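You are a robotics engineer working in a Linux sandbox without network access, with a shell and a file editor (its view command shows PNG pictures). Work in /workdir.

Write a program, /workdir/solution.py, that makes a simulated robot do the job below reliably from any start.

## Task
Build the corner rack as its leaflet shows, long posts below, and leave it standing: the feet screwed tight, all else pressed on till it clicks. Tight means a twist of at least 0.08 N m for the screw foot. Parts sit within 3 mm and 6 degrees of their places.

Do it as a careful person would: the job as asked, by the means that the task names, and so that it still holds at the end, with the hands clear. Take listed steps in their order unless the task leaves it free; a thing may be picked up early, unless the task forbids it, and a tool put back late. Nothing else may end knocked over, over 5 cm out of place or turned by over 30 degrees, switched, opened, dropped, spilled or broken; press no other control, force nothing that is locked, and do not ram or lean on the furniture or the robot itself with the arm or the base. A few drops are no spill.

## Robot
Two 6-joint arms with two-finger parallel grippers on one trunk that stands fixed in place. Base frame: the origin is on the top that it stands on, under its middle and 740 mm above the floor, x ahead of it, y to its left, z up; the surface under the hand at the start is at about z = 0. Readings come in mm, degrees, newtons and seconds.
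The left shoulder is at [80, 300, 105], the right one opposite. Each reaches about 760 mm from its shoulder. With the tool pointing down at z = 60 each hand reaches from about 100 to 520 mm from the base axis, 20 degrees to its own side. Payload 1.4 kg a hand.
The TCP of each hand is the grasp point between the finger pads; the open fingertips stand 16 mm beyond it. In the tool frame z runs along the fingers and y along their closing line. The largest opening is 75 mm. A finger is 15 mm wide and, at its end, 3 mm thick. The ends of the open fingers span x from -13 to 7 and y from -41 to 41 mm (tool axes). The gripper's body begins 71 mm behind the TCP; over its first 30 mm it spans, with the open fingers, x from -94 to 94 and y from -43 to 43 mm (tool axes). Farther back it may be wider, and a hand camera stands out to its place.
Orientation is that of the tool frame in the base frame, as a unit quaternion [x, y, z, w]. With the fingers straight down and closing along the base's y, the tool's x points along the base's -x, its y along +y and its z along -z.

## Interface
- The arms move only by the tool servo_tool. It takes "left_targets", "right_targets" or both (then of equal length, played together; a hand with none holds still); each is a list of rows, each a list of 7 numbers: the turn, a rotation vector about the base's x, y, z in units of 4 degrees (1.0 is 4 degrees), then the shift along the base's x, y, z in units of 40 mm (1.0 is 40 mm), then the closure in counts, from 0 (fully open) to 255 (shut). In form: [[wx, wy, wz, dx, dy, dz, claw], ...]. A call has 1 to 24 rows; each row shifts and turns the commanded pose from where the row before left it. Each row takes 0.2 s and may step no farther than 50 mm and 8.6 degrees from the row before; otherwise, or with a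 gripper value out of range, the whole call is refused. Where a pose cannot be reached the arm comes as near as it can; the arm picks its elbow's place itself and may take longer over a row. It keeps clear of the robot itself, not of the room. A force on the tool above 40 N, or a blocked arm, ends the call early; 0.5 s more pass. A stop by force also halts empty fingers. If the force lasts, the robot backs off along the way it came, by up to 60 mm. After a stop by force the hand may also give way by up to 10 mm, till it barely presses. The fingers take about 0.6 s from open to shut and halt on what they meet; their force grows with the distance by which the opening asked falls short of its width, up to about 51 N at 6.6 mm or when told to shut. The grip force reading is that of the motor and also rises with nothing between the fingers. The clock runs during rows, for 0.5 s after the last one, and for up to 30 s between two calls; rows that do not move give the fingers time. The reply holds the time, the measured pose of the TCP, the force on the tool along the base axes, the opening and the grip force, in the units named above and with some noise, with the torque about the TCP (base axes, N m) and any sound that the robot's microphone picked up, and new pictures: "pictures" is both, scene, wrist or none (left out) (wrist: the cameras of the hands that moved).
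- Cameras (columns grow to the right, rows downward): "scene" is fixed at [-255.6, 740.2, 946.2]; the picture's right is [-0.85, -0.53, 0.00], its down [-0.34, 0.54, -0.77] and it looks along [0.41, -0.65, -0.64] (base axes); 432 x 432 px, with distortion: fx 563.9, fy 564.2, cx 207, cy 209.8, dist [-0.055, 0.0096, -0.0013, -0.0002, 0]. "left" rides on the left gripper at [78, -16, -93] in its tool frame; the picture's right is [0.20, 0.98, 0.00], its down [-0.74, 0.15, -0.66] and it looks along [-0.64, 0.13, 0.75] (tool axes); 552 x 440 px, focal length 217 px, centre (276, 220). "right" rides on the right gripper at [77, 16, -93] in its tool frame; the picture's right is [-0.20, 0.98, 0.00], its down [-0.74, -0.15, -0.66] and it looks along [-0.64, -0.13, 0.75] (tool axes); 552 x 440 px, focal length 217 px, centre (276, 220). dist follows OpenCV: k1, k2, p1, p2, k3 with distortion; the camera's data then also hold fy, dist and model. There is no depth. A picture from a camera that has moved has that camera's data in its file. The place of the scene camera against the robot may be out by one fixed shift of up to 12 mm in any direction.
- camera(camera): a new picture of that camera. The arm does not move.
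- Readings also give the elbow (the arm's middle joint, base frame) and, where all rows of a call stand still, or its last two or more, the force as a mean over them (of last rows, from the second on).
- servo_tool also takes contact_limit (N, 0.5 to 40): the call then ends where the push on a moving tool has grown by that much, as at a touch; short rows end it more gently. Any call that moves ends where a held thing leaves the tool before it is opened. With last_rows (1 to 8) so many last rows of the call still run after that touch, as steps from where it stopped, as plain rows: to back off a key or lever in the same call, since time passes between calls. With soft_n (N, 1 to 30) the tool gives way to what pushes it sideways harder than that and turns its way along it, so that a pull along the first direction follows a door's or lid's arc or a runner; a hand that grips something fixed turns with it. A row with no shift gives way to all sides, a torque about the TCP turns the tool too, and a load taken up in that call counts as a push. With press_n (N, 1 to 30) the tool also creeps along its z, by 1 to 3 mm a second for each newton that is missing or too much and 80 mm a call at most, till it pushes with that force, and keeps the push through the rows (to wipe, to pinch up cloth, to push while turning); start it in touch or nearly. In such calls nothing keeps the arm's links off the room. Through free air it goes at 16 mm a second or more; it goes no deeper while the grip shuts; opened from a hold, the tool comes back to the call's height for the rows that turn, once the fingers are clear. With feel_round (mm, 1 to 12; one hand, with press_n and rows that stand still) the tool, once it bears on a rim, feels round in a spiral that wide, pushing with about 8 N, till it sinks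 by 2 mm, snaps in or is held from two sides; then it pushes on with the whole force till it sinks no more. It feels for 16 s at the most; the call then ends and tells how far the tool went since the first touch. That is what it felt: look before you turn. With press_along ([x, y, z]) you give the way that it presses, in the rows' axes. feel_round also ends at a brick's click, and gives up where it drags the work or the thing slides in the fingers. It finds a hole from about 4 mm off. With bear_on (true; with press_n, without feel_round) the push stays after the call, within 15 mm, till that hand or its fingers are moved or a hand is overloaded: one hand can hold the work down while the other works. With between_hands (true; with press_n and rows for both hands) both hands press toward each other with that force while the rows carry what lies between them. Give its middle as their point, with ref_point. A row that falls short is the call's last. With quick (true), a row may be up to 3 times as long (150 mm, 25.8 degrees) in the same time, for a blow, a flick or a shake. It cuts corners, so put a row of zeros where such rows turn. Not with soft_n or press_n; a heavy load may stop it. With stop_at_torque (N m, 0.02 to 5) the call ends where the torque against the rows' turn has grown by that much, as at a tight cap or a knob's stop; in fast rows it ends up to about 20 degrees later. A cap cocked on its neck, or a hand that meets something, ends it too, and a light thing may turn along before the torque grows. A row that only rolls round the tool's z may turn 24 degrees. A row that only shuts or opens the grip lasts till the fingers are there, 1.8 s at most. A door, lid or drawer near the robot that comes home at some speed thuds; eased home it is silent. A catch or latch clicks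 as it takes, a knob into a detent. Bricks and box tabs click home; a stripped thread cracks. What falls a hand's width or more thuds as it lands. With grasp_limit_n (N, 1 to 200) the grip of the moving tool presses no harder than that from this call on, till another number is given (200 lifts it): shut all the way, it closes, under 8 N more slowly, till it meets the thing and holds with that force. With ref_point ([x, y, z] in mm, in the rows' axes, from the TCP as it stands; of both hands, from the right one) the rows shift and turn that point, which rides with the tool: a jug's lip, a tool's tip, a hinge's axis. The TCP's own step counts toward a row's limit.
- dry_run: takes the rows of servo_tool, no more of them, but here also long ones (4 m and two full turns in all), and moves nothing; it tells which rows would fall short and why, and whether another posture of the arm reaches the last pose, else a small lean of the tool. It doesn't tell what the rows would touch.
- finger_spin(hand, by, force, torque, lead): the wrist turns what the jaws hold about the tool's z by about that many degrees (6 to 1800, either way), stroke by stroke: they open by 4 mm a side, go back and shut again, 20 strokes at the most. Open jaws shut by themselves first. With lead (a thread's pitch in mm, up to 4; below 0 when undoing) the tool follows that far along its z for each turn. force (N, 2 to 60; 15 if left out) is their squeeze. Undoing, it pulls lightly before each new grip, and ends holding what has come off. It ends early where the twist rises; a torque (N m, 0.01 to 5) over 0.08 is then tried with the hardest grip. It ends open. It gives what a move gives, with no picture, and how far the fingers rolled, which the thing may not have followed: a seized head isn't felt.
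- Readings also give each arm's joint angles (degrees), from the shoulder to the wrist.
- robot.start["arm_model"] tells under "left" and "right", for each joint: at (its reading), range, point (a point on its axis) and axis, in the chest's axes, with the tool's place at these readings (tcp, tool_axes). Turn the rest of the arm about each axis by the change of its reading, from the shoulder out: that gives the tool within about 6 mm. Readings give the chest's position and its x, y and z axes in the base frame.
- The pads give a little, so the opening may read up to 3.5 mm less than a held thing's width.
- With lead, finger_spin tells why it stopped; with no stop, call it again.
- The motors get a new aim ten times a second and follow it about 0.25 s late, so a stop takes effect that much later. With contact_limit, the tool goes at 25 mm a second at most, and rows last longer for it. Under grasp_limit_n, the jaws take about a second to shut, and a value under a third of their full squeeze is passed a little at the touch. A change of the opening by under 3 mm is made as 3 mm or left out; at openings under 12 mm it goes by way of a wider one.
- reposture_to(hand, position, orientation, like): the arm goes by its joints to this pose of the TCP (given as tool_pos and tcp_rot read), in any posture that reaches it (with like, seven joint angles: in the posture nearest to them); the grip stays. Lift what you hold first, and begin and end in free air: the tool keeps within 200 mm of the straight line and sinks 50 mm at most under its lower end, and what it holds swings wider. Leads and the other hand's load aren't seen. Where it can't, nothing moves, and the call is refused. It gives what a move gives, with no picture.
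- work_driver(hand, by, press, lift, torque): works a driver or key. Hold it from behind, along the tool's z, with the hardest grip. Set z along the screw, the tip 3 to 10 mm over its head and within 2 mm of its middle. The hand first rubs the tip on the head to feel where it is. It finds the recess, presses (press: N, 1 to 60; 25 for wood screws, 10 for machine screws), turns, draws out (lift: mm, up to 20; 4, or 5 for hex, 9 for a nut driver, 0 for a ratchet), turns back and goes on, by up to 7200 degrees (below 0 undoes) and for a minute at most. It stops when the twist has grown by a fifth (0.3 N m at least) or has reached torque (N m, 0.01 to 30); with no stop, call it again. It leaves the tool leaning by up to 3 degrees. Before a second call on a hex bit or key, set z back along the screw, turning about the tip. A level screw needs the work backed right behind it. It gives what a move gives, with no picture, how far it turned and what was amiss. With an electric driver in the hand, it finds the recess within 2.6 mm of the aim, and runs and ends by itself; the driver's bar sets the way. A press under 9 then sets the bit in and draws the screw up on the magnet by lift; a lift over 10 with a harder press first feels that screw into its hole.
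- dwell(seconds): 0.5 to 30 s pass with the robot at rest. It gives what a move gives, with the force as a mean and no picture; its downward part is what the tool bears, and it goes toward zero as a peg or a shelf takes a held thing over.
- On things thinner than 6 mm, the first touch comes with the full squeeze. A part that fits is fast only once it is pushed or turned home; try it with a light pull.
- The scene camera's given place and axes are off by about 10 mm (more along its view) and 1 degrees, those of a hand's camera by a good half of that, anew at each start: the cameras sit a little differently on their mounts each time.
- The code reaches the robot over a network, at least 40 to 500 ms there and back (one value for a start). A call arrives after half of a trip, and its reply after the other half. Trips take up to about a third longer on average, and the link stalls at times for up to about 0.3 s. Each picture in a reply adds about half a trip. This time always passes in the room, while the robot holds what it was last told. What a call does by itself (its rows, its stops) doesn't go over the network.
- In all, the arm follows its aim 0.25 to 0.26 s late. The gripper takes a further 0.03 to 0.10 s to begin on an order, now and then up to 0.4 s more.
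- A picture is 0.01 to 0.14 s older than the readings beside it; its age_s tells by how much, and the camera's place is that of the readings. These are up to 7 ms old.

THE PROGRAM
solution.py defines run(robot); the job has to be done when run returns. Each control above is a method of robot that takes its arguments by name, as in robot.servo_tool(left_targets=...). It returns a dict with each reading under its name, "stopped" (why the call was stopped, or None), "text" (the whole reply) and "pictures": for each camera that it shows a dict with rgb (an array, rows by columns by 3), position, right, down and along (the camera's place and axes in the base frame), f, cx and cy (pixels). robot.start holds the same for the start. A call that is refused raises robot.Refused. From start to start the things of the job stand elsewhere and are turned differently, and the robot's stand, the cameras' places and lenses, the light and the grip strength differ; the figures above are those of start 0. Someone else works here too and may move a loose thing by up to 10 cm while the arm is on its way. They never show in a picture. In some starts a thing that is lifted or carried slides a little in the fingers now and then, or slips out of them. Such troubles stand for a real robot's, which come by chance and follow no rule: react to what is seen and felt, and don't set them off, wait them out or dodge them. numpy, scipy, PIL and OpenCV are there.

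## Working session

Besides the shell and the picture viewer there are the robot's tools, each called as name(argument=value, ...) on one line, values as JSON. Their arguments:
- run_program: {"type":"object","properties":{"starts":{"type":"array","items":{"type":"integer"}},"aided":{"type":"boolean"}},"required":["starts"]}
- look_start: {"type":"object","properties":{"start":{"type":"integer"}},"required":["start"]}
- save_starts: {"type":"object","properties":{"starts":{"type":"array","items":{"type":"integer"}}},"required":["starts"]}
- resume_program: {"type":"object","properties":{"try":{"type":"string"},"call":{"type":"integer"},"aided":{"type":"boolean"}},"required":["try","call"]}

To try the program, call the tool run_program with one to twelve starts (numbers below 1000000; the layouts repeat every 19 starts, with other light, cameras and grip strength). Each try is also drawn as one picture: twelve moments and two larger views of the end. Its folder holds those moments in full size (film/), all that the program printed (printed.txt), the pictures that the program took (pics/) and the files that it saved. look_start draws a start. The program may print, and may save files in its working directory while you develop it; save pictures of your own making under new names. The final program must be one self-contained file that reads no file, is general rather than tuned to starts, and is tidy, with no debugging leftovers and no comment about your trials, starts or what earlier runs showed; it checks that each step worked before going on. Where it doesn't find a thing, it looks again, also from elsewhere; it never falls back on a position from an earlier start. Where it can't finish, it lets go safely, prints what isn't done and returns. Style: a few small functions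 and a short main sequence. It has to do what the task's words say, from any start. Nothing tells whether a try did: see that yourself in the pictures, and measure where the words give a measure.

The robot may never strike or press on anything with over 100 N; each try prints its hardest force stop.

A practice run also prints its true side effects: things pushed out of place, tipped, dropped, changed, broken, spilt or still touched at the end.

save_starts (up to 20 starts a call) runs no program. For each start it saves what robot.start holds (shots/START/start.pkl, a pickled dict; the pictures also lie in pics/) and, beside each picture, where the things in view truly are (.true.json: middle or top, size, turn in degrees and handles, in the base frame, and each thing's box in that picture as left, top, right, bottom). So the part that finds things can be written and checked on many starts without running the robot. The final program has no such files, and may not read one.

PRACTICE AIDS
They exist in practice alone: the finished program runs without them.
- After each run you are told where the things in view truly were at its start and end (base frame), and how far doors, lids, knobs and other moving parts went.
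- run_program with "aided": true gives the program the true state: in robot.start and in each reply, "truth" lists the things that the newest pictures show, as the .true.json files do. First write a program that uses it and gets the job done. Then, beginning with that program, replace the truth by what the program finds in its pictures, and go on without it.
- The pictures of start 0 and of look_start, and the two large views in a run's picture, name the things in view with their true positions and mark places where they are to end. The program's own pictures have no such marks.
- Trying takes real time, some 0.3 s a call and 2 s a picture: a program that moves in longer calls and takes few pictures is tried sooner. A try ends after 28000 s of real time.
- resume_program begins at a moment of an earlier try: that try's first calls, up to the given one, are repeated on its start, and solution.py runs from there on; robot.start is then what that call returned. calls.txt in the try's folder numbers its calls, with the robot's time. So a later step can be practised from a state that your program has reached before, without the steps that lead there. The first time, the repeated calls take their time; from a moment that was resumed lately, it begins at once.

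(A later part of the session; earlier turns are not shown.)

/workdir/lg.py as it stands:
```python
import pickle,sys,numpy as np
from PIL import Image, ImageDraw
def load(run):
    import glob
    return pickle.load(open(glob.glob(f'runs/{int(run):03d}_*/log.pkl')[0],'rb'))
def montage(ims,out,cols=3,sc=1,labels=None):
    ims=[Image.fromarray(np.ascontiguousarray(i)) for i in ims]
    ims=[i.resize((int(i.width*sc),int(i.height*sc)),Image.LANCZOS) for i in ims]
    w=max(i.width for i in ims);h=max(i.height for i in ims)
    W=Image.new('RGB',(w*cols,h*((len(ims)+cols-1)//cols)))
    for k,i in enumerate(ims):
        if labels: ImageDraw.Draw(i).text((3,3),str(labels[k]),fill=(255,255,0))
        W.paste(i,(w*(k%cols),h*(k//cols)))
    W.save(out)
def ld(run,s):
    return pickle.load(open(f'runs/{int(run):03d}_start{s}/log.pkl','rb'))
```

```bash
cd /workdir; cat > t2.py <<'E'
from off import *
import sys
L=ld(int(sys.argv[1]),int(sys.argv[2])); a,b=int(sys.argv[3]),int(sys.argv[4])
out=[]
for k in range(a,b):
    r=L[k]
    if r['call']=='servo_tool' and 'right_targets' in r['kw']:
        t=np.array(r['kw']['right_targets']); 
        if r['kw'].get('quick') and t[-1,6]==255: out.append('%d:%d/%.2f/%.0f/%.0f'%(k,r['right_joint angles'][5] if len(r['right_joint angles'])==6 else r['right_joint angles'][-1],r['right_ft_torque'][2],r['right_grip_force'],r['right_tool_pos'][2]))
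print(' '.join(out))
E
python3 t2.py 23 4 180 346; echo; python3 t2.py 23 4 75 158;echo; python3 t2.py 23 0 160 270; python3 - <<'E'
import sys; sys.path.insert(0,'/workdir')
from off import *
L=ld(23,11); r=L[-1]; print(r['call']); im=r['pictures']['right']['rgb']; cv2.imwrite('/tmp/a.png',cv2.resize(im[::-1,::-1,::-1],None,fx=1.6,fy=1.6))
E
```

```text
194:93/0.01/55/68 197:93/0.06/12/56 200:93/0.06/13/56 204:93/0.01/13/56 207:93/0.04/13/56 210:93/0.03/9/56 214:93/0.03/13/55 217:93/0.02/12/55 220:93/0.09/14/56 224:-1/0.07/10/52 225:11/0.01/10/52 226:24/0.03/10/52 227:37/-0.01/10/53 228:50/0.02/9/54 229:64/0.00/10/54 230:78/0.02/10/55 231:93/0.01/9/56 234:-81/0.05/12/53 235:-67/0.05/12/52 236:-53/0.05/12/52 237:-40/0.05/12/51 238:-27/0.04/12/51 239:-14/0.07/12/51 240:-1/0.06/12/51 241:11/0.06/12/52 242:24/0.05/12/52 243:37/0.05/12/53 244:50/0.03/13/53 245:64/0.08/12/54 246:78/0.10/12/55 247:93/0.04/13/56 250:-81/0.04/13/52 251:-67/0.05/14/52 252:-53/0.09/13/52 253:-40/0.04/13/51 254:-26/0.07/13/51 255:-14/0.03/13/51 256:-1/0.09/13/51 257:11/0.09/13/52 258:24/0.09/13/52 259:37/0.06/13/53 260:50/0.05/12/53 261:64/0.06/13/54 262:78/0.06/13/54 263:93/0.03/12/56 266:-80/0.04/12/51 267:-67/0.06/13/51 268:-53/0.05/13/51 269:-39/0.02/13/50 270:-26/0.05/13/50 271:-14/0.07/13/50 272:-1/0.06/13/50 273:11/0.02/13/51 274:24/0.01/13/51 275:37/0.03/13/52 276:50/0.03/13/52 277:64/0.04/13/53 278:78/0.04/13/54 279:93/0.06/13/54 282:-80/0.07/13/52 283:-67/0.04/14/52 284:-53/0.04/14/51 285:-40/-0.01/12/51 286:-26/0.04/13/51 287:-13/0.04/13/51 288:-1/0.08/13/51 289:11/0.08/13/51 290:24/0.05/12/52 291:37/0.04/13/52 292:50/0.00/13/53 293:64/0.04/13/54 294:78/0.01/12/54 295:93/0.07/12/55 298:-81/0.04/13/52 299:-67/0.07/13/51 300:-53/0.09/12/51 301:-39/0.04/13/51 302:-26/0.06/12/51 303:-14/0.05/12/51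 304:-1/0.03/12/51 305:11/0.02/13/51 306:24/0.03/12/52 307:37/0.04/13/52 308:50/0.02/12/53 309:64/-0.04/13/53 310:78/0.09/12/54 311:93/0.08/13/55 314:-81/0.05/12/52 315:-67/0.06/12/51 316:-53/0.03/12/51 317:-39/0.02/12/51 318:-26/0.07/13/51 319:-14/0.03/13/51 320:-1/0.04/12/51 321:11/0.03/13/52 322:24/0.03/12/52 323:37/0.07/13/52 324:50/0.04/13/53 325:64/0.03/13/53 326:78/0.03/12/54 327:92/0.05/12/55 330:-81/0.04/9/52 331:-66/0.05/8/51 332:-53/-0.04/9/51 333:-39/0.04/9/50 334:-26/0.07/9/50 335:-13/0.02/8/50 336:-1/0.00/9/50 337:11/0.01/9/51 338:24/0.07/9/51 339:37/0.06/8/52 340:50/0.03/8/52 341:64/0.06/8/53 342:78/0.06/9/54 343:93/-0.02/9/54

89:94/-0.03/55/68 92:94/0.04/14/54 95:94/0.01/14/54 99:94/0.04/14/54 102:94/0.05/14/54 105:95/0.05/14/54 109:95/0.09/14/54 112:94/0.09/14/54 115:94/0.04/13/54 119:-1/0.06/15/50 120:11/0.06/14/50 121:24/0.05/15/50 122:37/0.04/14/50 123:51/0.08/14/51 124:65/0.05/14/51 125:80/0.02/14/52 126:94/0.04/14/53 129:-82/0.04/11/51 130:-67/0.06/12/50 131:-54/0.05/12/50 132:-40/0.02/11/50 133:-27/0.02/11/49 134:-14/0.08/12/49 135:-1/0.06/11/50 136:11/0.04/11/50 137:24/0.08/12/50 138:37/0.01/11/51 139:51/0.02/11/51 140:65/0.05/11/52 141:79/0.10/12/52 142:94/0.04/12/53 145:-82/0.11/13/52 146:-67/0.10/14/51 147:-54/0.09/14/50 148:-41/0.17/13/50 149:-28/0.15/9/50 150:-14/0.13/10/49 151:-2/0.24/11/49

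185:94/0.02/51/66 188:93/0.06/13/52 191:93/0.05/10/52 195:93/0.07/12/52 198:93/0.05/11/52 201:93/0.06/13/52 205:93/0.08/9/52 208:93/0.08/12/52 211:93/0.04/12/52 215:93/0.05/12/51 218:93/0.05/9/51 221:93/0.07/12/50 225:93/0.03/12/51 228:93/0.05/12/51 231:92/0.03/13/50 235:92/0.06/11/50 238:49/0.04/11/50 239:63/0.05/12/50 240:77/0.07/12/50 241:92/0.06/11/50 244:-2/0.02/9/48 245:10/0.08/9/49 246:23/0.06/9/49 247:36/0.08/9/49 248:50/0.06/9/50 249:63/0.05/9/50 250:77/0.05/9/50 251:92/0.05/9/50 254:-2/0.07/12/48 255:10/0.06/12/49 256:23/0.07/12/48 257:36/0.09/12/49 258:49/0.06/12/49 259:63/0.09/12/49 260:77/0.05/12/50 261:92/0.12/12/50 264:-3/0.20/11/48
camera
```

View /tmp/a.png

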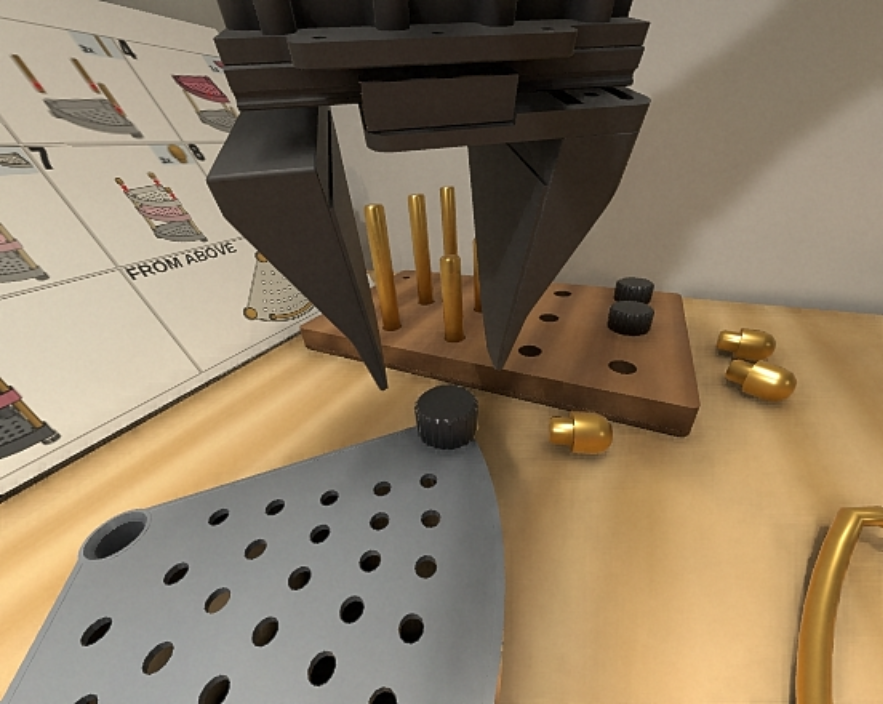

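```bash
cd /workdir; grep -c . runs/023_start4/printed.txt; grep '#' runs/023_start*/printed.txt | head; cat > t3.py <<'E'
from off import *
import sys
L=ld(int(sys.argv[1]),int(sys.argv[2])); a,b=int(sys.argv[3]),int(sys.argv[4])
for k in range(a,min(b,len(L))):
    r=L[k]
    if r.get('truth'): print(k,r['call'],' '.join('%s %s/%d/%d'%(t['name'][:6],t['centre'],t['yaw'],t['tilt']) for t in r['truth'] if any(n in t['name'] for n in sys.argv[5:]) and t['centre'][2]!=23))
E
python3 t3.py 23 4 180 346 foot grey; ls runs/023_start4 runs/023_start4/film; python3 - <<'E'
import sys; sys.path.insert(0,'/workdir')
from off import *
L=ld(23,4); print(L[343]['text']); print(L[190]['truth'] if 'truth' in L[190] else [r['truth'][0] for r in L[180:200] if r.get('truth')][0])
E
```

```text
39
180 camera grey c [322.0, -101.0, 15.0]/-123/180 screw  [395.0, -40.0, 32.0]/-101/180
181 servo_tool grey c [322.0, -101.0, 15.0]/-123/180 screw  [395.0, -40.0, 32.0]/-101/180
182 servo_tool grey c [322.0, -101.0, 15.0]/-123/180 screw  [395.0, -40.0, 32.0]/-101/180
183 servo_tool grey c [322.0, -101.0, 15.0]/-123/180 screw  [395.0, -40.0, 32.0]/-101/180
184 servo_tool grey c [322.0, -101.0, 15.0]/-123/180 screw  [395.0, -40.0, 32.0]/-101/180
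185 servo_tool grey c [322.0, -101.0, 15.0]/-123/180 screw  [395.0, -40.0, 32.0]/-101/180 screw  [269.0, -310.0, 46.0]/-90/179
186 servo_tool grey c [322.0, -101.0, 15.0]/-123/180 screw  [395.0, -40.0, 32.0]/-101/180 screw  [269.0, -310.0, 46.0]/-90/179
187 servo_tool grey c [322.0, -101.0, 15.0]/-123/180 screw  [395.0, -40.0, 32.0]/-101/180 screw  [269.0, -310.0, 46.0]/-90/179
188 servo_tool grey c [322.0, -101.0, 15.0]/-123/180 screw  [395.0, -40.0, 32.0]/-101/180 screw  [269.0, -310.0, 46.0]/-90/179
189 servo_tool grey c [322.0, -101.0, 15.0]/-123/180 screw  [395.0, -40.0, 32.0]/-101/180 screw  [293.0, -193.0, 58.0]/-51/180
190 camera grey c [322.0, -101.0, 15.0]/-123/180 screw  [395.0, -40.0, 32.0]/-101/180 screw  [293.0, -193.0, 58.0]/-51/180
191 servo_tool grey c [322.0, -101.0, 15.0]/-123/180 screw  [395.0, -40.0, 32.0]/-101/180 screw  [295.0, -194.0, 55.0]/-50/179
192 servo_tool grey c [322.0, -101.0, 15.0]/-123/180 screw  [395.0, -40.0, 32.0]/-101/180 screw  [297.0, -193.0, 54.0]/-50/178
193 servo_tool grey c [322.0, -101.0, 15.0]/-123/180 screw  [395.0, -40.0, 32.0]/-101/180 screw  [298.0, -192.0, 51.0]/-50/178
194 servo_tool grey c [322.0, -101.0, 15.0]/-123/180 screw  [395.0, -40.0, 32.0]/-101/180 screw  [294.0, -198.0, 46.0]/100/178
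195 servo_tool grey c [322.0, -101.0, 15.0]/-123/180 screw  [395.0, -40.0, 32.0]/-101/180 screw  [295.0, -192.0, 32.0]/66/180
196 servo_tool grey c [322.0, -101.0, 15.0]/-123/180 screw  [395.0, -40.0, 32.0]/-101/180 screw  [295.0, -192.0, 32.0]/64/180
197 servo_tool grey c [322.0, -101.0, 15.0]/-123/180 screw  [395.0, -40.0, 32.0]/-101/180 screw  [295.0, -192.0, 32.0]/-145/179
198 servo_tool grey c [322.0, -101.0, 15.0]/-123/180 screw  [395.0, -40.0, 32.0]/-101/180 screw  [295.0, -192.0, 32.0]/-145/180
199 servo_tool grey c [322.0, -101.0, 15.0]/-123/180 screw  [395.0, -40.0, 32.0]/-101/180 screw  [295.0, -192.0, 32.0]/-145/180
200 servo_tool grey c [322.0, -101.0, 15.0]/-123/180 screw  [395.0, -40.0, 32.0]/-101/180 screw  [296.0, -192.0, 32.0]/6/179
201 servo_tool grey c [322.0, -101.0, 15.0]/-123/180 screw  [395.0, -40.0, 32.0]/-101/180 screw  [296.0, -192.0, 32.0]/6/180
202 camera grey c [322.0, -101.0, 15.0]/-123/180 screw  [395.0, -40.0, 32.0]/-101/180 screw  [296.0, -192.0, 32.0]/6/180
203 servo_tool grey c [322.0, -101.0, 15.0]/-123/180 screw  [395.0, -40.0, 32.0]/-101/180 screw  [295.0, -192.0, 32.0]/6/177
204 servo_tool grey c [322.0, -101.0, 15.0]/-123/180 screw  [395.0, -40.0, 32.0]/-101/180 screw  [296.0, -192.0, 32.0]/158/178
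205 servo_tool grey c [322.0, -101.0, 15.0]/-123/180 screw  [395.0, -40.0, 32.0]/-101/180 screw  [296.0, -192.0, 32.0]/157/180
206 servo_tool grey c [322.0, -101.0, 15.0]/-123/180 screw  [395.0, -41.0, 32.0]/-101/180 screw  [295.0, -192.0, 32.0]/157/179
207 servo_tool grey c [322.0, -101.0, 15.0]/-123/180 screw  [395.0, -41.0, 32.0]/-101/180 screw  [295.0, -192.0, 32.0]/-52/179
208 servo_tool grey c [322.0, -101.0, 15.0]/-123/180 screw  [395.0, -41.0, 32.0]/-101/180 screw  [295.0, -192.0, 32.0]/-53/180
209 servo_tool grey c [322.0, -101.0, 15.0]/-123/180 screw  [395.0, -41.0, 32.0]/-101/180 screw  [295.0, -192.0, 32.0]/-53/180
210 servo_tool grey c [322.0, -101.0, 15.0]/-123/180 screw  [395.0, -41.0, 32.0]/-101/180 screw  [295.0, -192.0, 32.0]/98/179
211 servo_tool grey c [322.0, -101.0, 15.0]/-123/180 screw  [395.0, -41.0, 32.0]/-101/180 screw  [295.0, -192.0, 32.0]/98/180
212 camera grey c [322.0, -101.0, 15.0]/-123/180 screw  [395.0, -41.0, 32.0]/-101/180 screw  [295.0, -192.0, 32.0]/98/180
213 servo_tool grey c [322.0, -101.0, 15.0]/-123/180 screw  [395.0, -41.0, 32.0]/-101/180 screw  [294.0, -192.0, 32.0]/99/178
214 servo_tool grey c [322.0, -101.0, 15.0]/-123/180 screw  [395.0, -41.0, 32.0]/-101/180 screw  [295.0, -192.0, 32.0]/-111/177
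215 servo_tool grey c [322.0, -101.0, 15.0]/-123/180 screw  [395.0, -41.0, 32.0]/-101/180 screw  [295.0, -192.0, 32.0]/-111/180
216 servo_tool grey c [322.0, -101.0, 15.0]/-124/180 screw  [395.0, -41.0, 32.0]/-101/180 screw  [294.0, -192.0, 32.0]/-112/179
217 servo_tool grey c [322.0, -101.0, 15.0]/-124/180 screw  [395.0, -41.0, 32.0]/-101/180 screw  [295.0, -192.0, 32.0]/38/178
218 servo_tool grey c [322.0, -101.0, 15.0]/-124/180 screw  [395.0, -41.0, 32.0]/-101/180 screw  [295.0, -192.0, 32.0]/38/180
219 servo_tool grey c [322.0, -101.0, 15.0]/-124/180 screw  [395.0, -41.0, 32.0]/-101/180 screw  [294.0, -192.0, 32.0]/38/179
220 servo_tool grey c [322.0, -101.0, 15.0]/-124/180 screw  [395.0, -41.0, 32.0]/-101/180 screw  [295.0, -192.0, 32.0]/-170/178
221 servo_tool grey c [322.0, -101.0, 15.0]/-124/180 screw  [395.0, -41.0, 32.0]/-101/180 screw  [295.0, -192.0, 32.0]/-171/180
222 camera grey c [322.0, -101.0, 15.0]/-124/180 screw  [395.0, -41.0, 32.0]/-101/180 screw  [295.0, -192.0, 32.0]/-171/180
223 servo_tool grey c [322.0, -101.0, 15.0]/-124/180 screw  [395.0, -41.0, 32.0]/-101/180 screw  [294.0, -192.0, 32.0]/-171/179
224 servo_tool grey c [322.0, -101.0, 15.0]/-124/180 screw  [395.0, -41.0, 32.0]/-101/180 screw  [295.0, -192.0, 32.0]/85/179
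225 servo_tool grey c [322.0, -101.0, 15.0]/-124/180 screw  [395.0, -41.0, 32.0]/-101/180 screw  [296.0, -191.0, 32.0]/71/179
226 servo_tool grey c [322.0, -101.0, 15.0]/-124/180 screw  [395.0, -41.0, 32.0]/-101/180 screw  [296.0, -191.0, 32.0]/56/179
227 servo_tool grey c [322.0, -101.0, 15.0]/-124/180 screw  [395.0, -41.0, 32.0]/-101/180 screw  [296.0, -192.0, 32.0]/41/179
228 servo_tool grey c [322.0, -101.0, 15.0]/-124/180 screw  [395.0, -41.0, 32.0]/-101/180 screw  [296.0, -192.0, 32.0]/26/179
229 servo_tool grey c [322.0, -101.0, 15.0]/-124/180 screw  [395.0, -41.0, 32.0]/-101/180 screw  [296.0, -192.0, 32.0]/11/179
230 servo_tool grey c [322.0, -101.0, 15.0]/-124/180 screw  [395.0, -41.0, 32.0]/-101/180 screw  [296.0, -192.0, 32.0]/-4/178
231 servo_tool grey c [322.0, -101.0, 15.0]/-124/180 screw  [395.0, -41.0, 32.0]/-101/180 screw  [295.0, -192.0, 32.0]/-19/179
232 servo_tool grey c [322.0, -101.0, 15.0]/-124/180 screw  [395.0, -41.0, 32.0]/-101/180 screw  [295.0, -192.0, 32.0]/-20/180
233 servo_tool grey c [322.0, -101.0, 15.0]/-124/180 screw  [395.0, -41.0, 32.0]/-101/180 screw  [294.0, -192.0, 32.0]/-20/178
234 servo_tool grey c [322.0, -101.0, 15.0]/-124/180 screw  [395.0, -41.0, 32.0]/-101/180 screw  [295.0, -192.0, 32.0]/-34/178
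235 servo_tool grey c [322.0, -101.0, 15.0]/-124/180 screw  [395.0, -41.0, 32.0]/-101/180 screw  [295.0, -192.0, 32.0]/-49/178
236 servo_tool grey c [322.0, -101.0, 15.0]/-124/180 screw  [395.0, -41.0, 32.0]/-102/180 screw  [294.0, -192.0, 32.0]/-64/178
237 servo_tool grey c [322.0, -101.0, 15.0]/-124/180 screw  [395.0, -41.0, 32.0]/-102/180 screw  [295.0, -192.0, 32.0]/-78/178
238 servo_tool grey c [322.0, -101.0, 15.0]/-124/180 screw  [395.0, -41.0, 32.0]/-102/180 screw  [294.0, -192.0, 32.0]/-93/179
239 servo_tool grey c [322.0, -101.0, 15.0]/-124/180 screw  [395.0, -41.0, 32.0]/-102/180 screw  [295.0, -192.0, 32.0]/-109/179
240 servo_tool grey c [322.0, -101.0, 15.0]/-124/180 screw  [395.0, -41.0, 32.0]/-102/180 screw  [295.0, -192.0, 32.0]/-123/179
241 servo_tool grey c [322.0, -101.0, 15.0]/-124/180 screw  [395.0, -41.0, 32.0]/-101/180 screw  [295.0, -192.0, 32.0]/-139/178
242 servo_tool grey c [322.0, -101.0, 15.0]/-124/180 screw  [395.0, -41.0, 32.0]/-101/180 screw  [295.0, -192.0, 32.0]/-154/179
243 servo_tool grey c [322.0, -101.0, 15.0]/-124/180 screw  [395.0, -41.0, 32.0]/-101/180 screw  [295.0, -192.0, 32.0]/-169/178
244 servo_tool grey c [322.0, -101.0, 15.0]/-124/180 screw  [395.0, -41.0, 32.0]/-101/180 screw  [296.0, -192.0, 32.0]/177/178
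245 servo_tool grey c [322.0, -101.0, 15.0]/-124/180 screw  [395.0, -41.0, 32.0]/-101/180 screw  [295.0, -192.0, 32.0]/162/178
246 servo_tool grey c [322.0, -101.0, 15.0]/-124/180 screw  [395.0, -41.0, 32.0]/-101/180 screw  [295.0, -192.0, 32.0]/147/178
247 servo_tool grey c [322.0, -101.0, 15.0]/-124/180 screw  [395.0, -41.0, 32.0]/-101/180 screw  [295.0, -192.0, 32.0]/131/178
248 servo_tool grey c [322.0, -101.0, 15.0]/-124/180 screw  [395.0, -41.0, 32.0]/-101/180 screw  [295.0, -192.0, 32.0]/131/180
249 servo_tool grey c [322.0, -101.0, 15.0]/-124/180 screw  [395.0, -41.0, 32.0]/-101/180 screw  [295.0, -191.0, 32.0]/132/180
250 servo_tool grey c [322.0, -101.0, 15.0]/-124/180 screw  [395.0, -41.0, 32.0]/-101/180 screw  [295.0, -191.0, 32.0]/118/179
251 servo_tool grey c [322.0, -101.0, 15.0]/-124/180 screw  [395.0, -41.0, 32.0]/-101/180 screw  [295.0, -191.0, 32.0]/103/180
252 servo_tool grey c [322.0, -101.0, 15.0]/-124/180 screw  [395.0, -41.0, 32.0]/-101/180 screw  [295.0, -191.0, 32.0]/88/180
253 servo_tool grey c [322.0, -101.0, 15.0]/-124/180 screw  [395.0, -41.0, 32.0]/-101/180 screw  [295.0, -191.0, 32.0]/73/180
254 servo_tool grey c [322.0, -101.0, 15.0]/-124/180 screw  [395.0, -41.0, 32.0]/-101/180 screw  [295.0, -191.0, 32.0]/58/180
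255 servo_tool grey c [322.0, -101.0, 15.0]/-124/180 screw  [395.0, -41.0, 32.0]/-101/180 screw  [296.0, -191.0, 32.0]/44/180
256 servo_tool grey c [322.0, -101.0, 15.0]/-124/180 screw  [395.0, -41.0, 32.0]/-101/180 screw  [296.0, -191.0, 32.0]/28/180
257 servo_tool grey c [322.0, -101.0, 15.0]/-124/180 screw  [395.0, -41.0, 32.0]/-101/180 screw  [296.0, -191.0, 32.0]/13/179
258 servo_tool grey c [322.0, -101.0, 15.0]/-123/180 screw  [395.0, -41.0, 32.0]/-101/180 screw  [296.0, -192.0, 32.0]/-2/179
259 servo_tool grey c [322.0, -101.0, 15.0]/-123/180 screw  [395.0, -41.0, 32.0]/-101/180 screw  [296.0, -192.0, 32.0]/-16/179
260 servo_tool grey c [322.0, -101.0, 15.0]/-123/180 screw  [395.0, -41.0, 32.0]/-101/180 screw  [296.0, -192.0, 32.0]/-31/179
261 servo_tool grey c [322.0, -101.0, 15.0]/-123/180 screw  [395.0, -41.0, 32.0]/-101/180 screw  [296.0, -192.0, 32.0]/-46/179
262 servo_tool grey c [322.0, -101.0, 15.0]/-123/180 screw  [395.0, -41.0, 32.0]/-101/180 screw  [296.0, -192.0, 32.0]/-61/179
263 servo_tool grey c [322.0, -101.0, 15.0]/-123/180 screw  [395.0, -41.0, 32.0]/-101/180 screw  [296.0, -193.0, 32.0]/-76/179
264 servo_tool grey c [322.0, -101.0, 15.0]/-123/180 screw  [395.0, -41.0, 32.0]/-101/180 screw  [296.0, -192.0, 32.0]/-76/180
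265 servo_tool grey c [322.0, -101.0, 15.0]/-123/180 screw  [395.0, -41.0, 32.0]/-101/180 screw  [295.0, -192.0, 32.0]/-76/179
266 servo_tool grey c [322.0, -101.0, 15.0]/-123/180 screw  [395.0, -41.0, 32.0]/-101/180 screw  [295.0, -192.0, 32.0]/-91/179
267 servo_tool grey c [322.0, -101.0, 15.0]/-123/180 screw  [395.0, -41.0, 32.0]/-101/180 screw  [295.0, -191.0, 32.0]/-105/179
268 servo_tool grey c [322.0, -101.0, 15.0]/-123/180 screw  [395.0, -41.0, 32.0]/-101/180 screw  [295.0, -192.0, 32.0]/-120/179
269 servo_tool grey c [322.0, -101.0, 15.0]/-123/180 screw  [395.0, -41.0, 32.0]/-101/180 screw  [295.0, -192.0, 32.0]/-135/179
270 servo_tool grey c [322.0, -101.0, 15.0]/-123/180 screw  [395.0, -41.0, 32.0]/-101/180 screw  [295.0, -192.0, 32.0]/-150/180
271 servo_tool grey c [322.0, -101.0, 15.0]/-123/180 screw  [395.0, -41.0, 32.0]/-101/180 screw  [296.0, -192.0, 32.0]/-165/179
272 servo_tool grey c [322.0, -101.0, 15.0]/-123/180 screw  [395.0, -41.0, 32.0]/-101/180 screw  [296.0, -192.0, 32.0]/-180/180
273 servo_tool grey c [322.0, -101.0, 15.0]/-123/180 screw  [395.0, -41.0, 32.0]/-101/180 screw  [296.0, -192.0, 32.0]/165/179
274 servo_tool grey c [322.0, -101.0, 15.0]/-123/180 screw  [395.0, -41.0, 32.0]/-101/180 screw  [296.0, -192.0, 32.0]/150/179
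275 servo_tool grey c [322.0, -101.0, 15.0]/-123/180 screw  [395.0, -41.0, 32.0]/-101/180 screw  [296.0, -192.0, 32.0]/135/179
276 servo_tool grey c [322.0, -101.0, 15.0]/-123/180 screw  [395.0, -41.0, 32.0]/-101/180 screw  [296.0, -192.0, 32.0]/120/179
277 servo_tool grey c [322.0, -101.0, 15.0]/-123/180 screw  [395.0, -41.0, 32.0]/-101/180 screw  [296.0, -192.0, 32.0]/105/179
278 servo_tool grey c [322.0, -101.0, 15.0]/-123/180 screw  [395.0, -41.0, 32.0]/-101/180 screw  [296.0, -192.0, 32.0]/90/179
279 servo_tool grey c [322.0, -101.0, 15.0]/-123/180 screw  [395.0, -41.0, 32.0]/-101/180 screw  [296.0, -193.0, 32.0]/75/179
280 servo_tool grey c [322.0, -101.0, 15.0]/-123/180 screw  [395.0, -41.0, 32.0]/-101/180 screw  [296.0, -192.0, 32.0]/75/180
281 servo_tool grey c [322.0, -101.0, 15.0]/-123/180 screw  [395.0, -41.0, 32.0]/-101/180 screw  [295.0, -192.0, 32.0]/74/180
282 servo_tool grey c [322.0, -101.0, 15.0]/-123/180 screw  [395.0, -41.0, 32.0]/-101/180 screw  [295.0, -192.0, 32.0]/60/180
283 servo_tool grey c [322.0, -101.0, 15.0]/-123/180 screw  [395.0, -41.0, 32.0]/-101/180 screw  [295.0, -192.0, 32.0]/45/180
284 servo_tool grey c [322.0, -101.0, 15.0]/-123/180 screw  [395.0, -41.0, 32.0]/-101/180 screw  [295.0, -192.0, 32.0]/30/180
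285 servo_tool grey c [322.0, -101.0, 15.0]/-123/180 screw  [395.0, -41.0, 32.0]/-101/180 screw  [295.0, -192.0, 32.0]/15/180
286 servo_tool grey c [322.0, -101.0, 15.0]/-123/180 screw  [395.0, -41.0, 32.0]/-101/180 screw  [295.0, -192.0, 32.0]/0/180
287 servo_tool grey c [322.0, -101.0, 15.0]/-123/180 screw  [395.0, -41.0, 32.0]/-101/180 screw  [295.0, -191.0, 32.0]/-15/180
288 servo_tool grey c [322.0, -101.0, 15.0]/-123/180 screw  [395.0, -41.0, 32.0]/-101/180 screw  [296.0, -191.0, 32.0]/-30/180
289 servo_tool grey c [322.0, -101.0, 15.0]/-123/180 screw  [395.0, -41.0, 32.0]/-101/180 screw  [296.0, -192.0, 32.0]/-45/179
290 servo_tool grey c [322.0, -101.0, 15.0]/-123/180 screw  [395.0, -41.0, 32.0]/-101/180 screw  [296.0, -192.0, 32.0]/-59/179
291 servo_tool grey c [322.0, -101.0, 15.0]/-123/180 screw  [395.0, -41.0, 32.0]/-101/180 screw  [296.0, -192.0, 32.0]/-75/179
292 servo_tool grey c [322.0, -101.0, 15.0]/-123/180 screw  [395.0, -41.0, 32.0]/-101/180 screw  [296.0, -192.0, 32.0]/-90/179
293 servo_tool grey c [322.0, -101.0, 15.0]/-123/180 screw  [395.0, -41.0, 32.0]/-101/180 screw  [296.0, -192.0, 32.0]/-105/179
294 servo_tool grey c [322.0, -101.0, 15.0]/-123/180 screw  [395.0, -41.0, 32.0]/-101/180 screw  [296.0, -192.0, 32.0]/-120/179
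295 servo_tool grey c [322.0, -101.0, 15.0]/-123/180 screw  [395.0, -41.0, 32.0]/-101/180 screw  [296.0, -192.0, 32.0]/-134/179
296 servo_tool grey c [322.0, -101.0, 15.0]/-123/180 screw  [395.0, -41.0, 32.0]/-101/180 screw  [296.0, -192.0, 32.0]/-134/180
297 servo_tool grey c [322.0, -101.0, 15.0]/-123/180 screw  [395.0, -41.0, 32.0]/-101/180 screw  [296.0, -192.0, 32.0]/-133/180
298 servo_tool grey c [322.0, -101.0, 15.0]/-123/180 screw  [395.0, -41.0, 32.0]/-101/180 screw  [295.0, -191.0, 32.0]/-148/180
299 servo_tool grey c [322.0, -101.0, 15.0]/-123/180 screw  [395.0, -41.0, 32.0]/-101/180 screw  [295.0, -191.0, 32.0]/-162/180
300 servo_tool grey c [322.0, -101.0, 15.0]/-123/180 screw  [395.0, -41.0, 32.0]/-101/180 screw  [295.0, -191.0, 32.0]/-177/180
301 servo_tool grey c [322.0, -101.0, 15.0]/-123/180 screw  [395.0, -41.0, 32.0]/-101/180 screw  [295.0, -191.0, 32.0]/168/180
302 servo_tool grey c [322.0, -101.0, 15.0]/-123/180 screw  [395.0, -41.0, 32.0]/-101/180 screw  [296.0, -191.0, 32.0]/153/180
303 servo_tool grey c [322.0, -101.0, 15.0]/-123/180 screw  [395.0, -41.0, 32.0]/-101/180 screw  [296.0, -192.0, 32.0]/138/179
304 servo_tool grey c [322.0, -101.0, 15.0]/-123/180 screw  [395.0, -41.0, 32.0]/-101/180 screw  [296.0, -192.0, 32.0]/123/179
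305 servo_tool grey c [322.0, -101.0, 15.0]/-123/180 screw  [395.0, -41.0, 32.0]/-101/180 screw  [296.0, -192.0, 32.0]/107/179
306 servo_tool grey c [322.0, -101.0, 15.0]/-123/180 screw  [395.0, -41.0, 32.0]/-101/180 screw  [296.0, -192.0, 32.0]/93/179
307 servo_tool grey c [322.0, -101.0, 15.0]/-123/180 screw  [395.0, -41.0, 32.0]/-101/180 screw  [296.0, -192.0, 32.0]/78/179
308 servo_tool grey c [322.0, -101.0, 15.0]/-123/180 screw  [395.0, -41.0, 32.0]/-101/180 screw  [296.0, -192.0, 32.0]/63/179
309 servo_tool grey c [322.0, -101.0, 15.0]/-123/180 screw  [395.0, -41.0, 32.0]/-101/180 screw  [296.0, -192.0, 32.0]/48/179
310 servo_tool grey c [322.0, -101.0, 15.0]/-123/180 screw  [395.0, -41.0, 32.0]/-101/180 screw  [296.0, -192.0, 32.0]/33/179
311 servo_tool grey c [322.0, -101.0, 15.0]/-123/180 screw  [395.0, -41.0, 32.0]/-101/180 screw  [296.0, -193.0, 32.0]/18/179
312 servo_tool grey c [322.0, -101.0, 15.0]/-123/180 screw  [395.0, -41.0, 32.0]/-101/180 screw  [296.0, -192.0, 32.0]/18/180
313 servo_tool grey c [322.0, -101.0, 15.0]/-123/180 screw  [395.0, -41.0, 32.0]/-101/180 screw  [296.0, -192.0, 32.0]/18/180
314 servo_tool grey c [322.0, -101.0, 15.0]/-123/180 screw  [395.0, -41.0, 32.0]/-101/180 screw  [296.0, -192.0, 32.0]/3/180
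315 servo_tool grey c [322.0, -101.0, 15.0]/-123/180 screw  [395.0, -41.0, 32.0]/-101/180 screw  [295.0, -192.0, 32.0]/-11/180
316 servo_tool grey c [322.0, -101.0, 15.0]/-123/180 screw  [395.0, -40.0, 32.0]/-101/180 screw  [295.0, -192.0, 32.0]/-26/180
317 servo_tool grey c [322.0, -101.0, 15.0]/-123/180 screw  [395.0, -40.0, 32.0]/-101/180 screw  [296.0, -191.0, 32.0]/-41/180
318 servo_tool grey c [322.0, -101.0, 15.0]/-123/180 screw  [395.0, -40.0, 32.0]/-101/180 screw  [296.0, -191.0, 32.0]/-56/180
319 servo_tool grey c [322.0, -101.0, 15.0]/-123/180 screw  [395.0, -40.0, 32.0]/-101/180 screw  [296.0, -192.0, 32.0]/-71/180
320 servo_tool grey c [322.0, -101.0, 15.0]/-123/180 screw  [395.0, -40.0, 32.0]/-101/180 screw  [296.0, -192.0, 32.0]/-86/179
321 servo_tool grey c [322.0, -101.0, 15.0]/-123/180 screw  [395.0, -40.0, 32.0]/-101/180 screw  [296.0, -192.0, 32.0]/-101/179
322 servo_tool grey c [322.0, -101.0, 15.0]/-123/180 screw  [395.0, -40.0, 32.0]/-101/180 screw  [296.0, -192.0, 32.0]/-116/179
323 servo_tool grey c [322.0, -101.0, 15.0]/-123/180 screw  [395.0, -40.0, 32.0]/-101/180 screw  [296.0, -192.0, 32.0]/-131/179
324 servo_tool grey c [322.0, -101.0, 15.0]/-123/180 screw  [395.0, -40.0, 32.0]/-101/180 screw  [296.0, -192.0, 32.0]/-146/179
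325 servo_tool grey c [322.0, -101.0, 15.0]/-123/180 screw  [395.0, -40.0, 32.0]/-101/180 screw  [296.0, -192.0, 32.0]/-161/179
326 servo_tool grey c [322.0, -101.0, 15.0]/-123/180 screw  [395.0, -40.0, 32.0]/-101/180 screw  [296.0, -192.0, 32.0]/-176/179
327 servo_tool grey c [322.0, -101.0, 15.0]/-123/180 screw  [395.0, -40.0, 32.0]/-101/180 screw  [296.0, -193.0, 32.0]/169/179
328 servo_tool grey c [322.0, -101.0, 15.0]/-123/180 screw  [395.0, -40.0, 32.0]/-101/180 screw  [296.0, -192.0, 32.0]/169/180
329 servo_tool grey c [322.0, -101.0, 15.0]/-123/180 screw  [395.0, -40.0, 32.0]/-101/180 screw  [296.0, -192.0, 32.0]/172/179
330 servo_tool grey c [322.0, -101.0, 15.0]/-123/180 screw  [395.0, -40.0, 32.0]/-101/180 screw  [296.0, -192.0, 32.0]/157/179
331 servo_tool grey c [322.0, -101.0, 15.0]/-123/180 screw  [395.0, -40.0, 32.0]/-101/180 screw  [295.0, -192.0, 32.0]/142/180
332 servo_tool grey c [322.0, -101.0, 15.0]/-123/180 screw  [395.0, -40.0, 32.0]/-101/180 screw  [295.0, -192.0, 32.0]/128/179
333 servo_tool grey c [322.0, -101.0, 15.0]/-123/180 screw  [395.0, -40.0, 32.0]/-101/180 screw  [295.0, -192.0, 32.0]/113/180
334 servo_tool grey c [322.0, -101.0, 15.0]/-123/180 screw  [395.0, -40.0, 32.0]/-101/180 screw  [296.0, -191.0, 32.0]/97/180
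335 servo_tool grey c [322.0, -101.0, 15.0]/-123/180 screw  [395.0, -40.0, 32.0]/-101/180 screw  [296.0, -191.0, 32.0]/83/180
336 servo_tool grey c [322.0, -101.0, 15.0]/-123/180 screw  [395.0, -40.0, 32.0]/-101/180 screw  [296.0, -192.0, 32.0]/67/179
337 servo_tool grey c [322.0, -101.0, 15.0]/-123/180 screw  [395.0, -40.0, 32.0]/-101/180 screw  [296.0, -191.0, 32.0]/53/179
338 servo_tool grey c [322.0, -101.0, 15.0]/-123/180 screw  [395.0, -40.0, 32.0]/-101/180 screw  [296.0, -192.0, 32.0]/38/179
339 servo_tool grey c [322.0, -101.0, 15.0]/-123/180 screw  [395.0, -40.0, 32.0]/-101/180 screw  [296.0, -192.0, 32.0]/23/179
340 servo_tool grey c [322.0, -101.0, 15.0]/-123/180 screw  [395.0, -40.0, 32.0]/-101/180 screw  [296.0, -192.0, 32.0]/8/179
341 servo_tool grey c [322.0, -101.0, 15.0]/-123/180 screw  [395.0, -40.0, 32.0]/-101/180 screw  [296.0, -192.0, 32.0]/-7/179
342 servo_tool grey c [322.0, -101.0, 15.0]/-123/180 screw  [395.0, -40.0, 32.0]/-101/180 screw  [296.0, -192.0, 32.0]/-22/179
343 servo_tool grey c [322.0, -101.0, 15.0]/-123/180 screw  [395.0, -40.0, 32.0]/-101/180 screw  [296.0, -192.0, 32.0]/-37/179
344 servo_tool grey c [322.0, -101.0, 15.0]/-123/180 screw  [395.0, -40.0, 32.0]/-101/180 screw  [296.0, -192.0, 32.0]/-37/180
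345 servo_tool grey c [322.0, -101.0, 15.0]/-123/180 screw  [395.0, -40.0, 32.0]/-101/180 screw  [296.0, -192.0, 32.0]/-37/180
runs/023_start4:
calls.txt
film
film.png
log.pkl
pics
printed.txt
solution.py
state_stock.pkl

runs/023_start4/film:
00_0s.png
01_26s.png
02_50s.png
03_80s.png
04_132s.png
05_168s.png
06_225s.png
07_283s.png
08_349s.png
09_435s.png
10_539s.png
11_663s.png
time: 655.3
left_tool_pos: [328.1, -57.4, 44.3]
left_tcp_rot: [-0.074, 0.91, -0.406, 0.045]
left_ft_force: [-0.7, 0.6, 10.8]
left_ft_torque: [-0.13, 0.02, -0.07]
left_gripper_width: 2.8
left_grip_force: 0.2
left_joint angles: [38.4, 19.9, 0.0, 117.7, 2.0, 61.0, 58.5]
left_elbow: [145.9, 232.1, 353.0]
right_tool_pos: [294.7, -186.1, 54.2]
right_tcp_rot: [0.633, 0.773, 0.028, -0.005]
right_ft_force: [-1.6, 2.0, 1.0]
right_ft_torque: [-0.02, -0.04, -0.02]
right_gripper_width: 26.7
right_grip_force: 8.9
right_joint angles: [14.7, -3.6, 0.0, 124.9, 56.4, 87.6, 93.4]
right_elbow: [63.9, -299.0, 368.8]
right joints allow a turn about the tool's z of: [20.0, -230.0]
chest position: [-0.2, 0.1, 105.0]
chest axes: [[1.0, 0.0, 0.0001], [0.0, 1.0, 0.0], [-0.0001, 0.0, 1.0]]
[{'name': 'grey corner tray', 'centre': [322.0, -101.0, 15.0], 'size': [203.0, 148.0, 30.0], 'yaw': -123.0, 'tilt': 180, 'foot_top_z': [0.0, 30.0]}, {'name': 'screw foot', 'centre': [395.0, -40.0, 32.0], 'size': [28.0, 28.0, 28.0], 'yaw': -101.0, 'tilt': 180, 'foot_top_z': [18.0, 46.0]}, {'name': 'screw foot', 'centre': [293.0, -193.0, 58.0], 'size': [28.0, 28.0, 28.0], 'yaw': -51.0, 'tilt': 180, 'foot_top_z': [43.0, 72.0]}, {'name': 'screw foot', 'centre': [270.0, -366.0, 23.0], 'size': [28.0, 28.0, 28.0], 'yaw': -90.0, 'tilt': 180, 'foot_top_z': [9.0, 37.0]}, {'name': 'long post', 'centre': [438.0, -254.0, 59.0], 'size': [14.0, 14.0, 108.0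], 'yaw': -90.0, 'tilt': 0, 'foot_top_z': [5.0, 113.0]}, {'name': 'long post', 'centre': [438.0, -310.0, 59.0], 'size': [14.0, 14.0, 108.0], 'yaw': -90.0, 'tilt': 0, 'foot_top_z': [5.0, 113.0]}, {'name': 'long post', 'centre': [438.0, -366.0, 59.0], 'size': [14.0, 14.0, 108.0], 'yaw': -90.0, 'tilt': 0, 'foot_top_z': [5.0, 113.0]}, {'name': 'pink corner tray', 'centre': [208.0, 146.0, 15.0], 'size': [203.0, 148.0, 30.0], 'yaw': 88.0, 'tilt': 0, 'foot_top_z': [0.0, 30.0]}, {'name': 'short post', 'centre': [382.0, -254.0, 43.0], 'size': [14.0, 14.0, 76.0], 'yaw': -90.0, 'tilt': 0, 'foot_top_z': [5.0, 81.0]}, {'name': 'short post', 'centre': [382.0, -310.0, 43.0], 'size': [14.0, 14.0, 76.0], 'yaw': -90.0, 'tilt': 0, 'foot_top_z': [5.0, 81.0]}, {'name': 'short post', 'centre': [382.0, -366.0, 43.0], 'size': [14.0, 14.0, 76.0], 'yaw': -90.0, 'tilt': 0, 'foot_top_z': [5.0, 81.0]}, {'name': 'white corner tray', 'centre': [448.0, 135.0, 15.0], 'size': [203.0, 148.0, 30.0], 'yaw': -89.0, 'tilt': 0, 'foot_top_z': [0.0, 30.0]}, {'name': 'post finial', 'centre': [326.0, -366.0, 25.0], 'size': [21.0, 21.0, 30.0], 'yaw': -50.0, 'tilt': 0, 'foot_top_z': [10.0, 41.0]}, {'name': 'post finial', 'centre': [209.0, -212.0, 11.0], 'size': [21.0, 21.0, 30.0], 'yaw': 162.0, 'tilt': 90, 'foot_top_z': [0.0, 21.0]}, {'name': 'post finial', 'centre': [277.0, -422.0, 11.0], 'size': [21.0, 21.0, 30.0], 'yaw': 161.0, 'tilt': 90, 'foot_top_z': [0.0, 21.0]}, {'name': 'guard rail', 'centre': [493.0, -101.0, 4.0], 'size': [127.0, 24.0, 50.0], 'yaw': -105.0, 'tilt': 72, 'foot_top_z': [-15.0, 23.0]}]
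```

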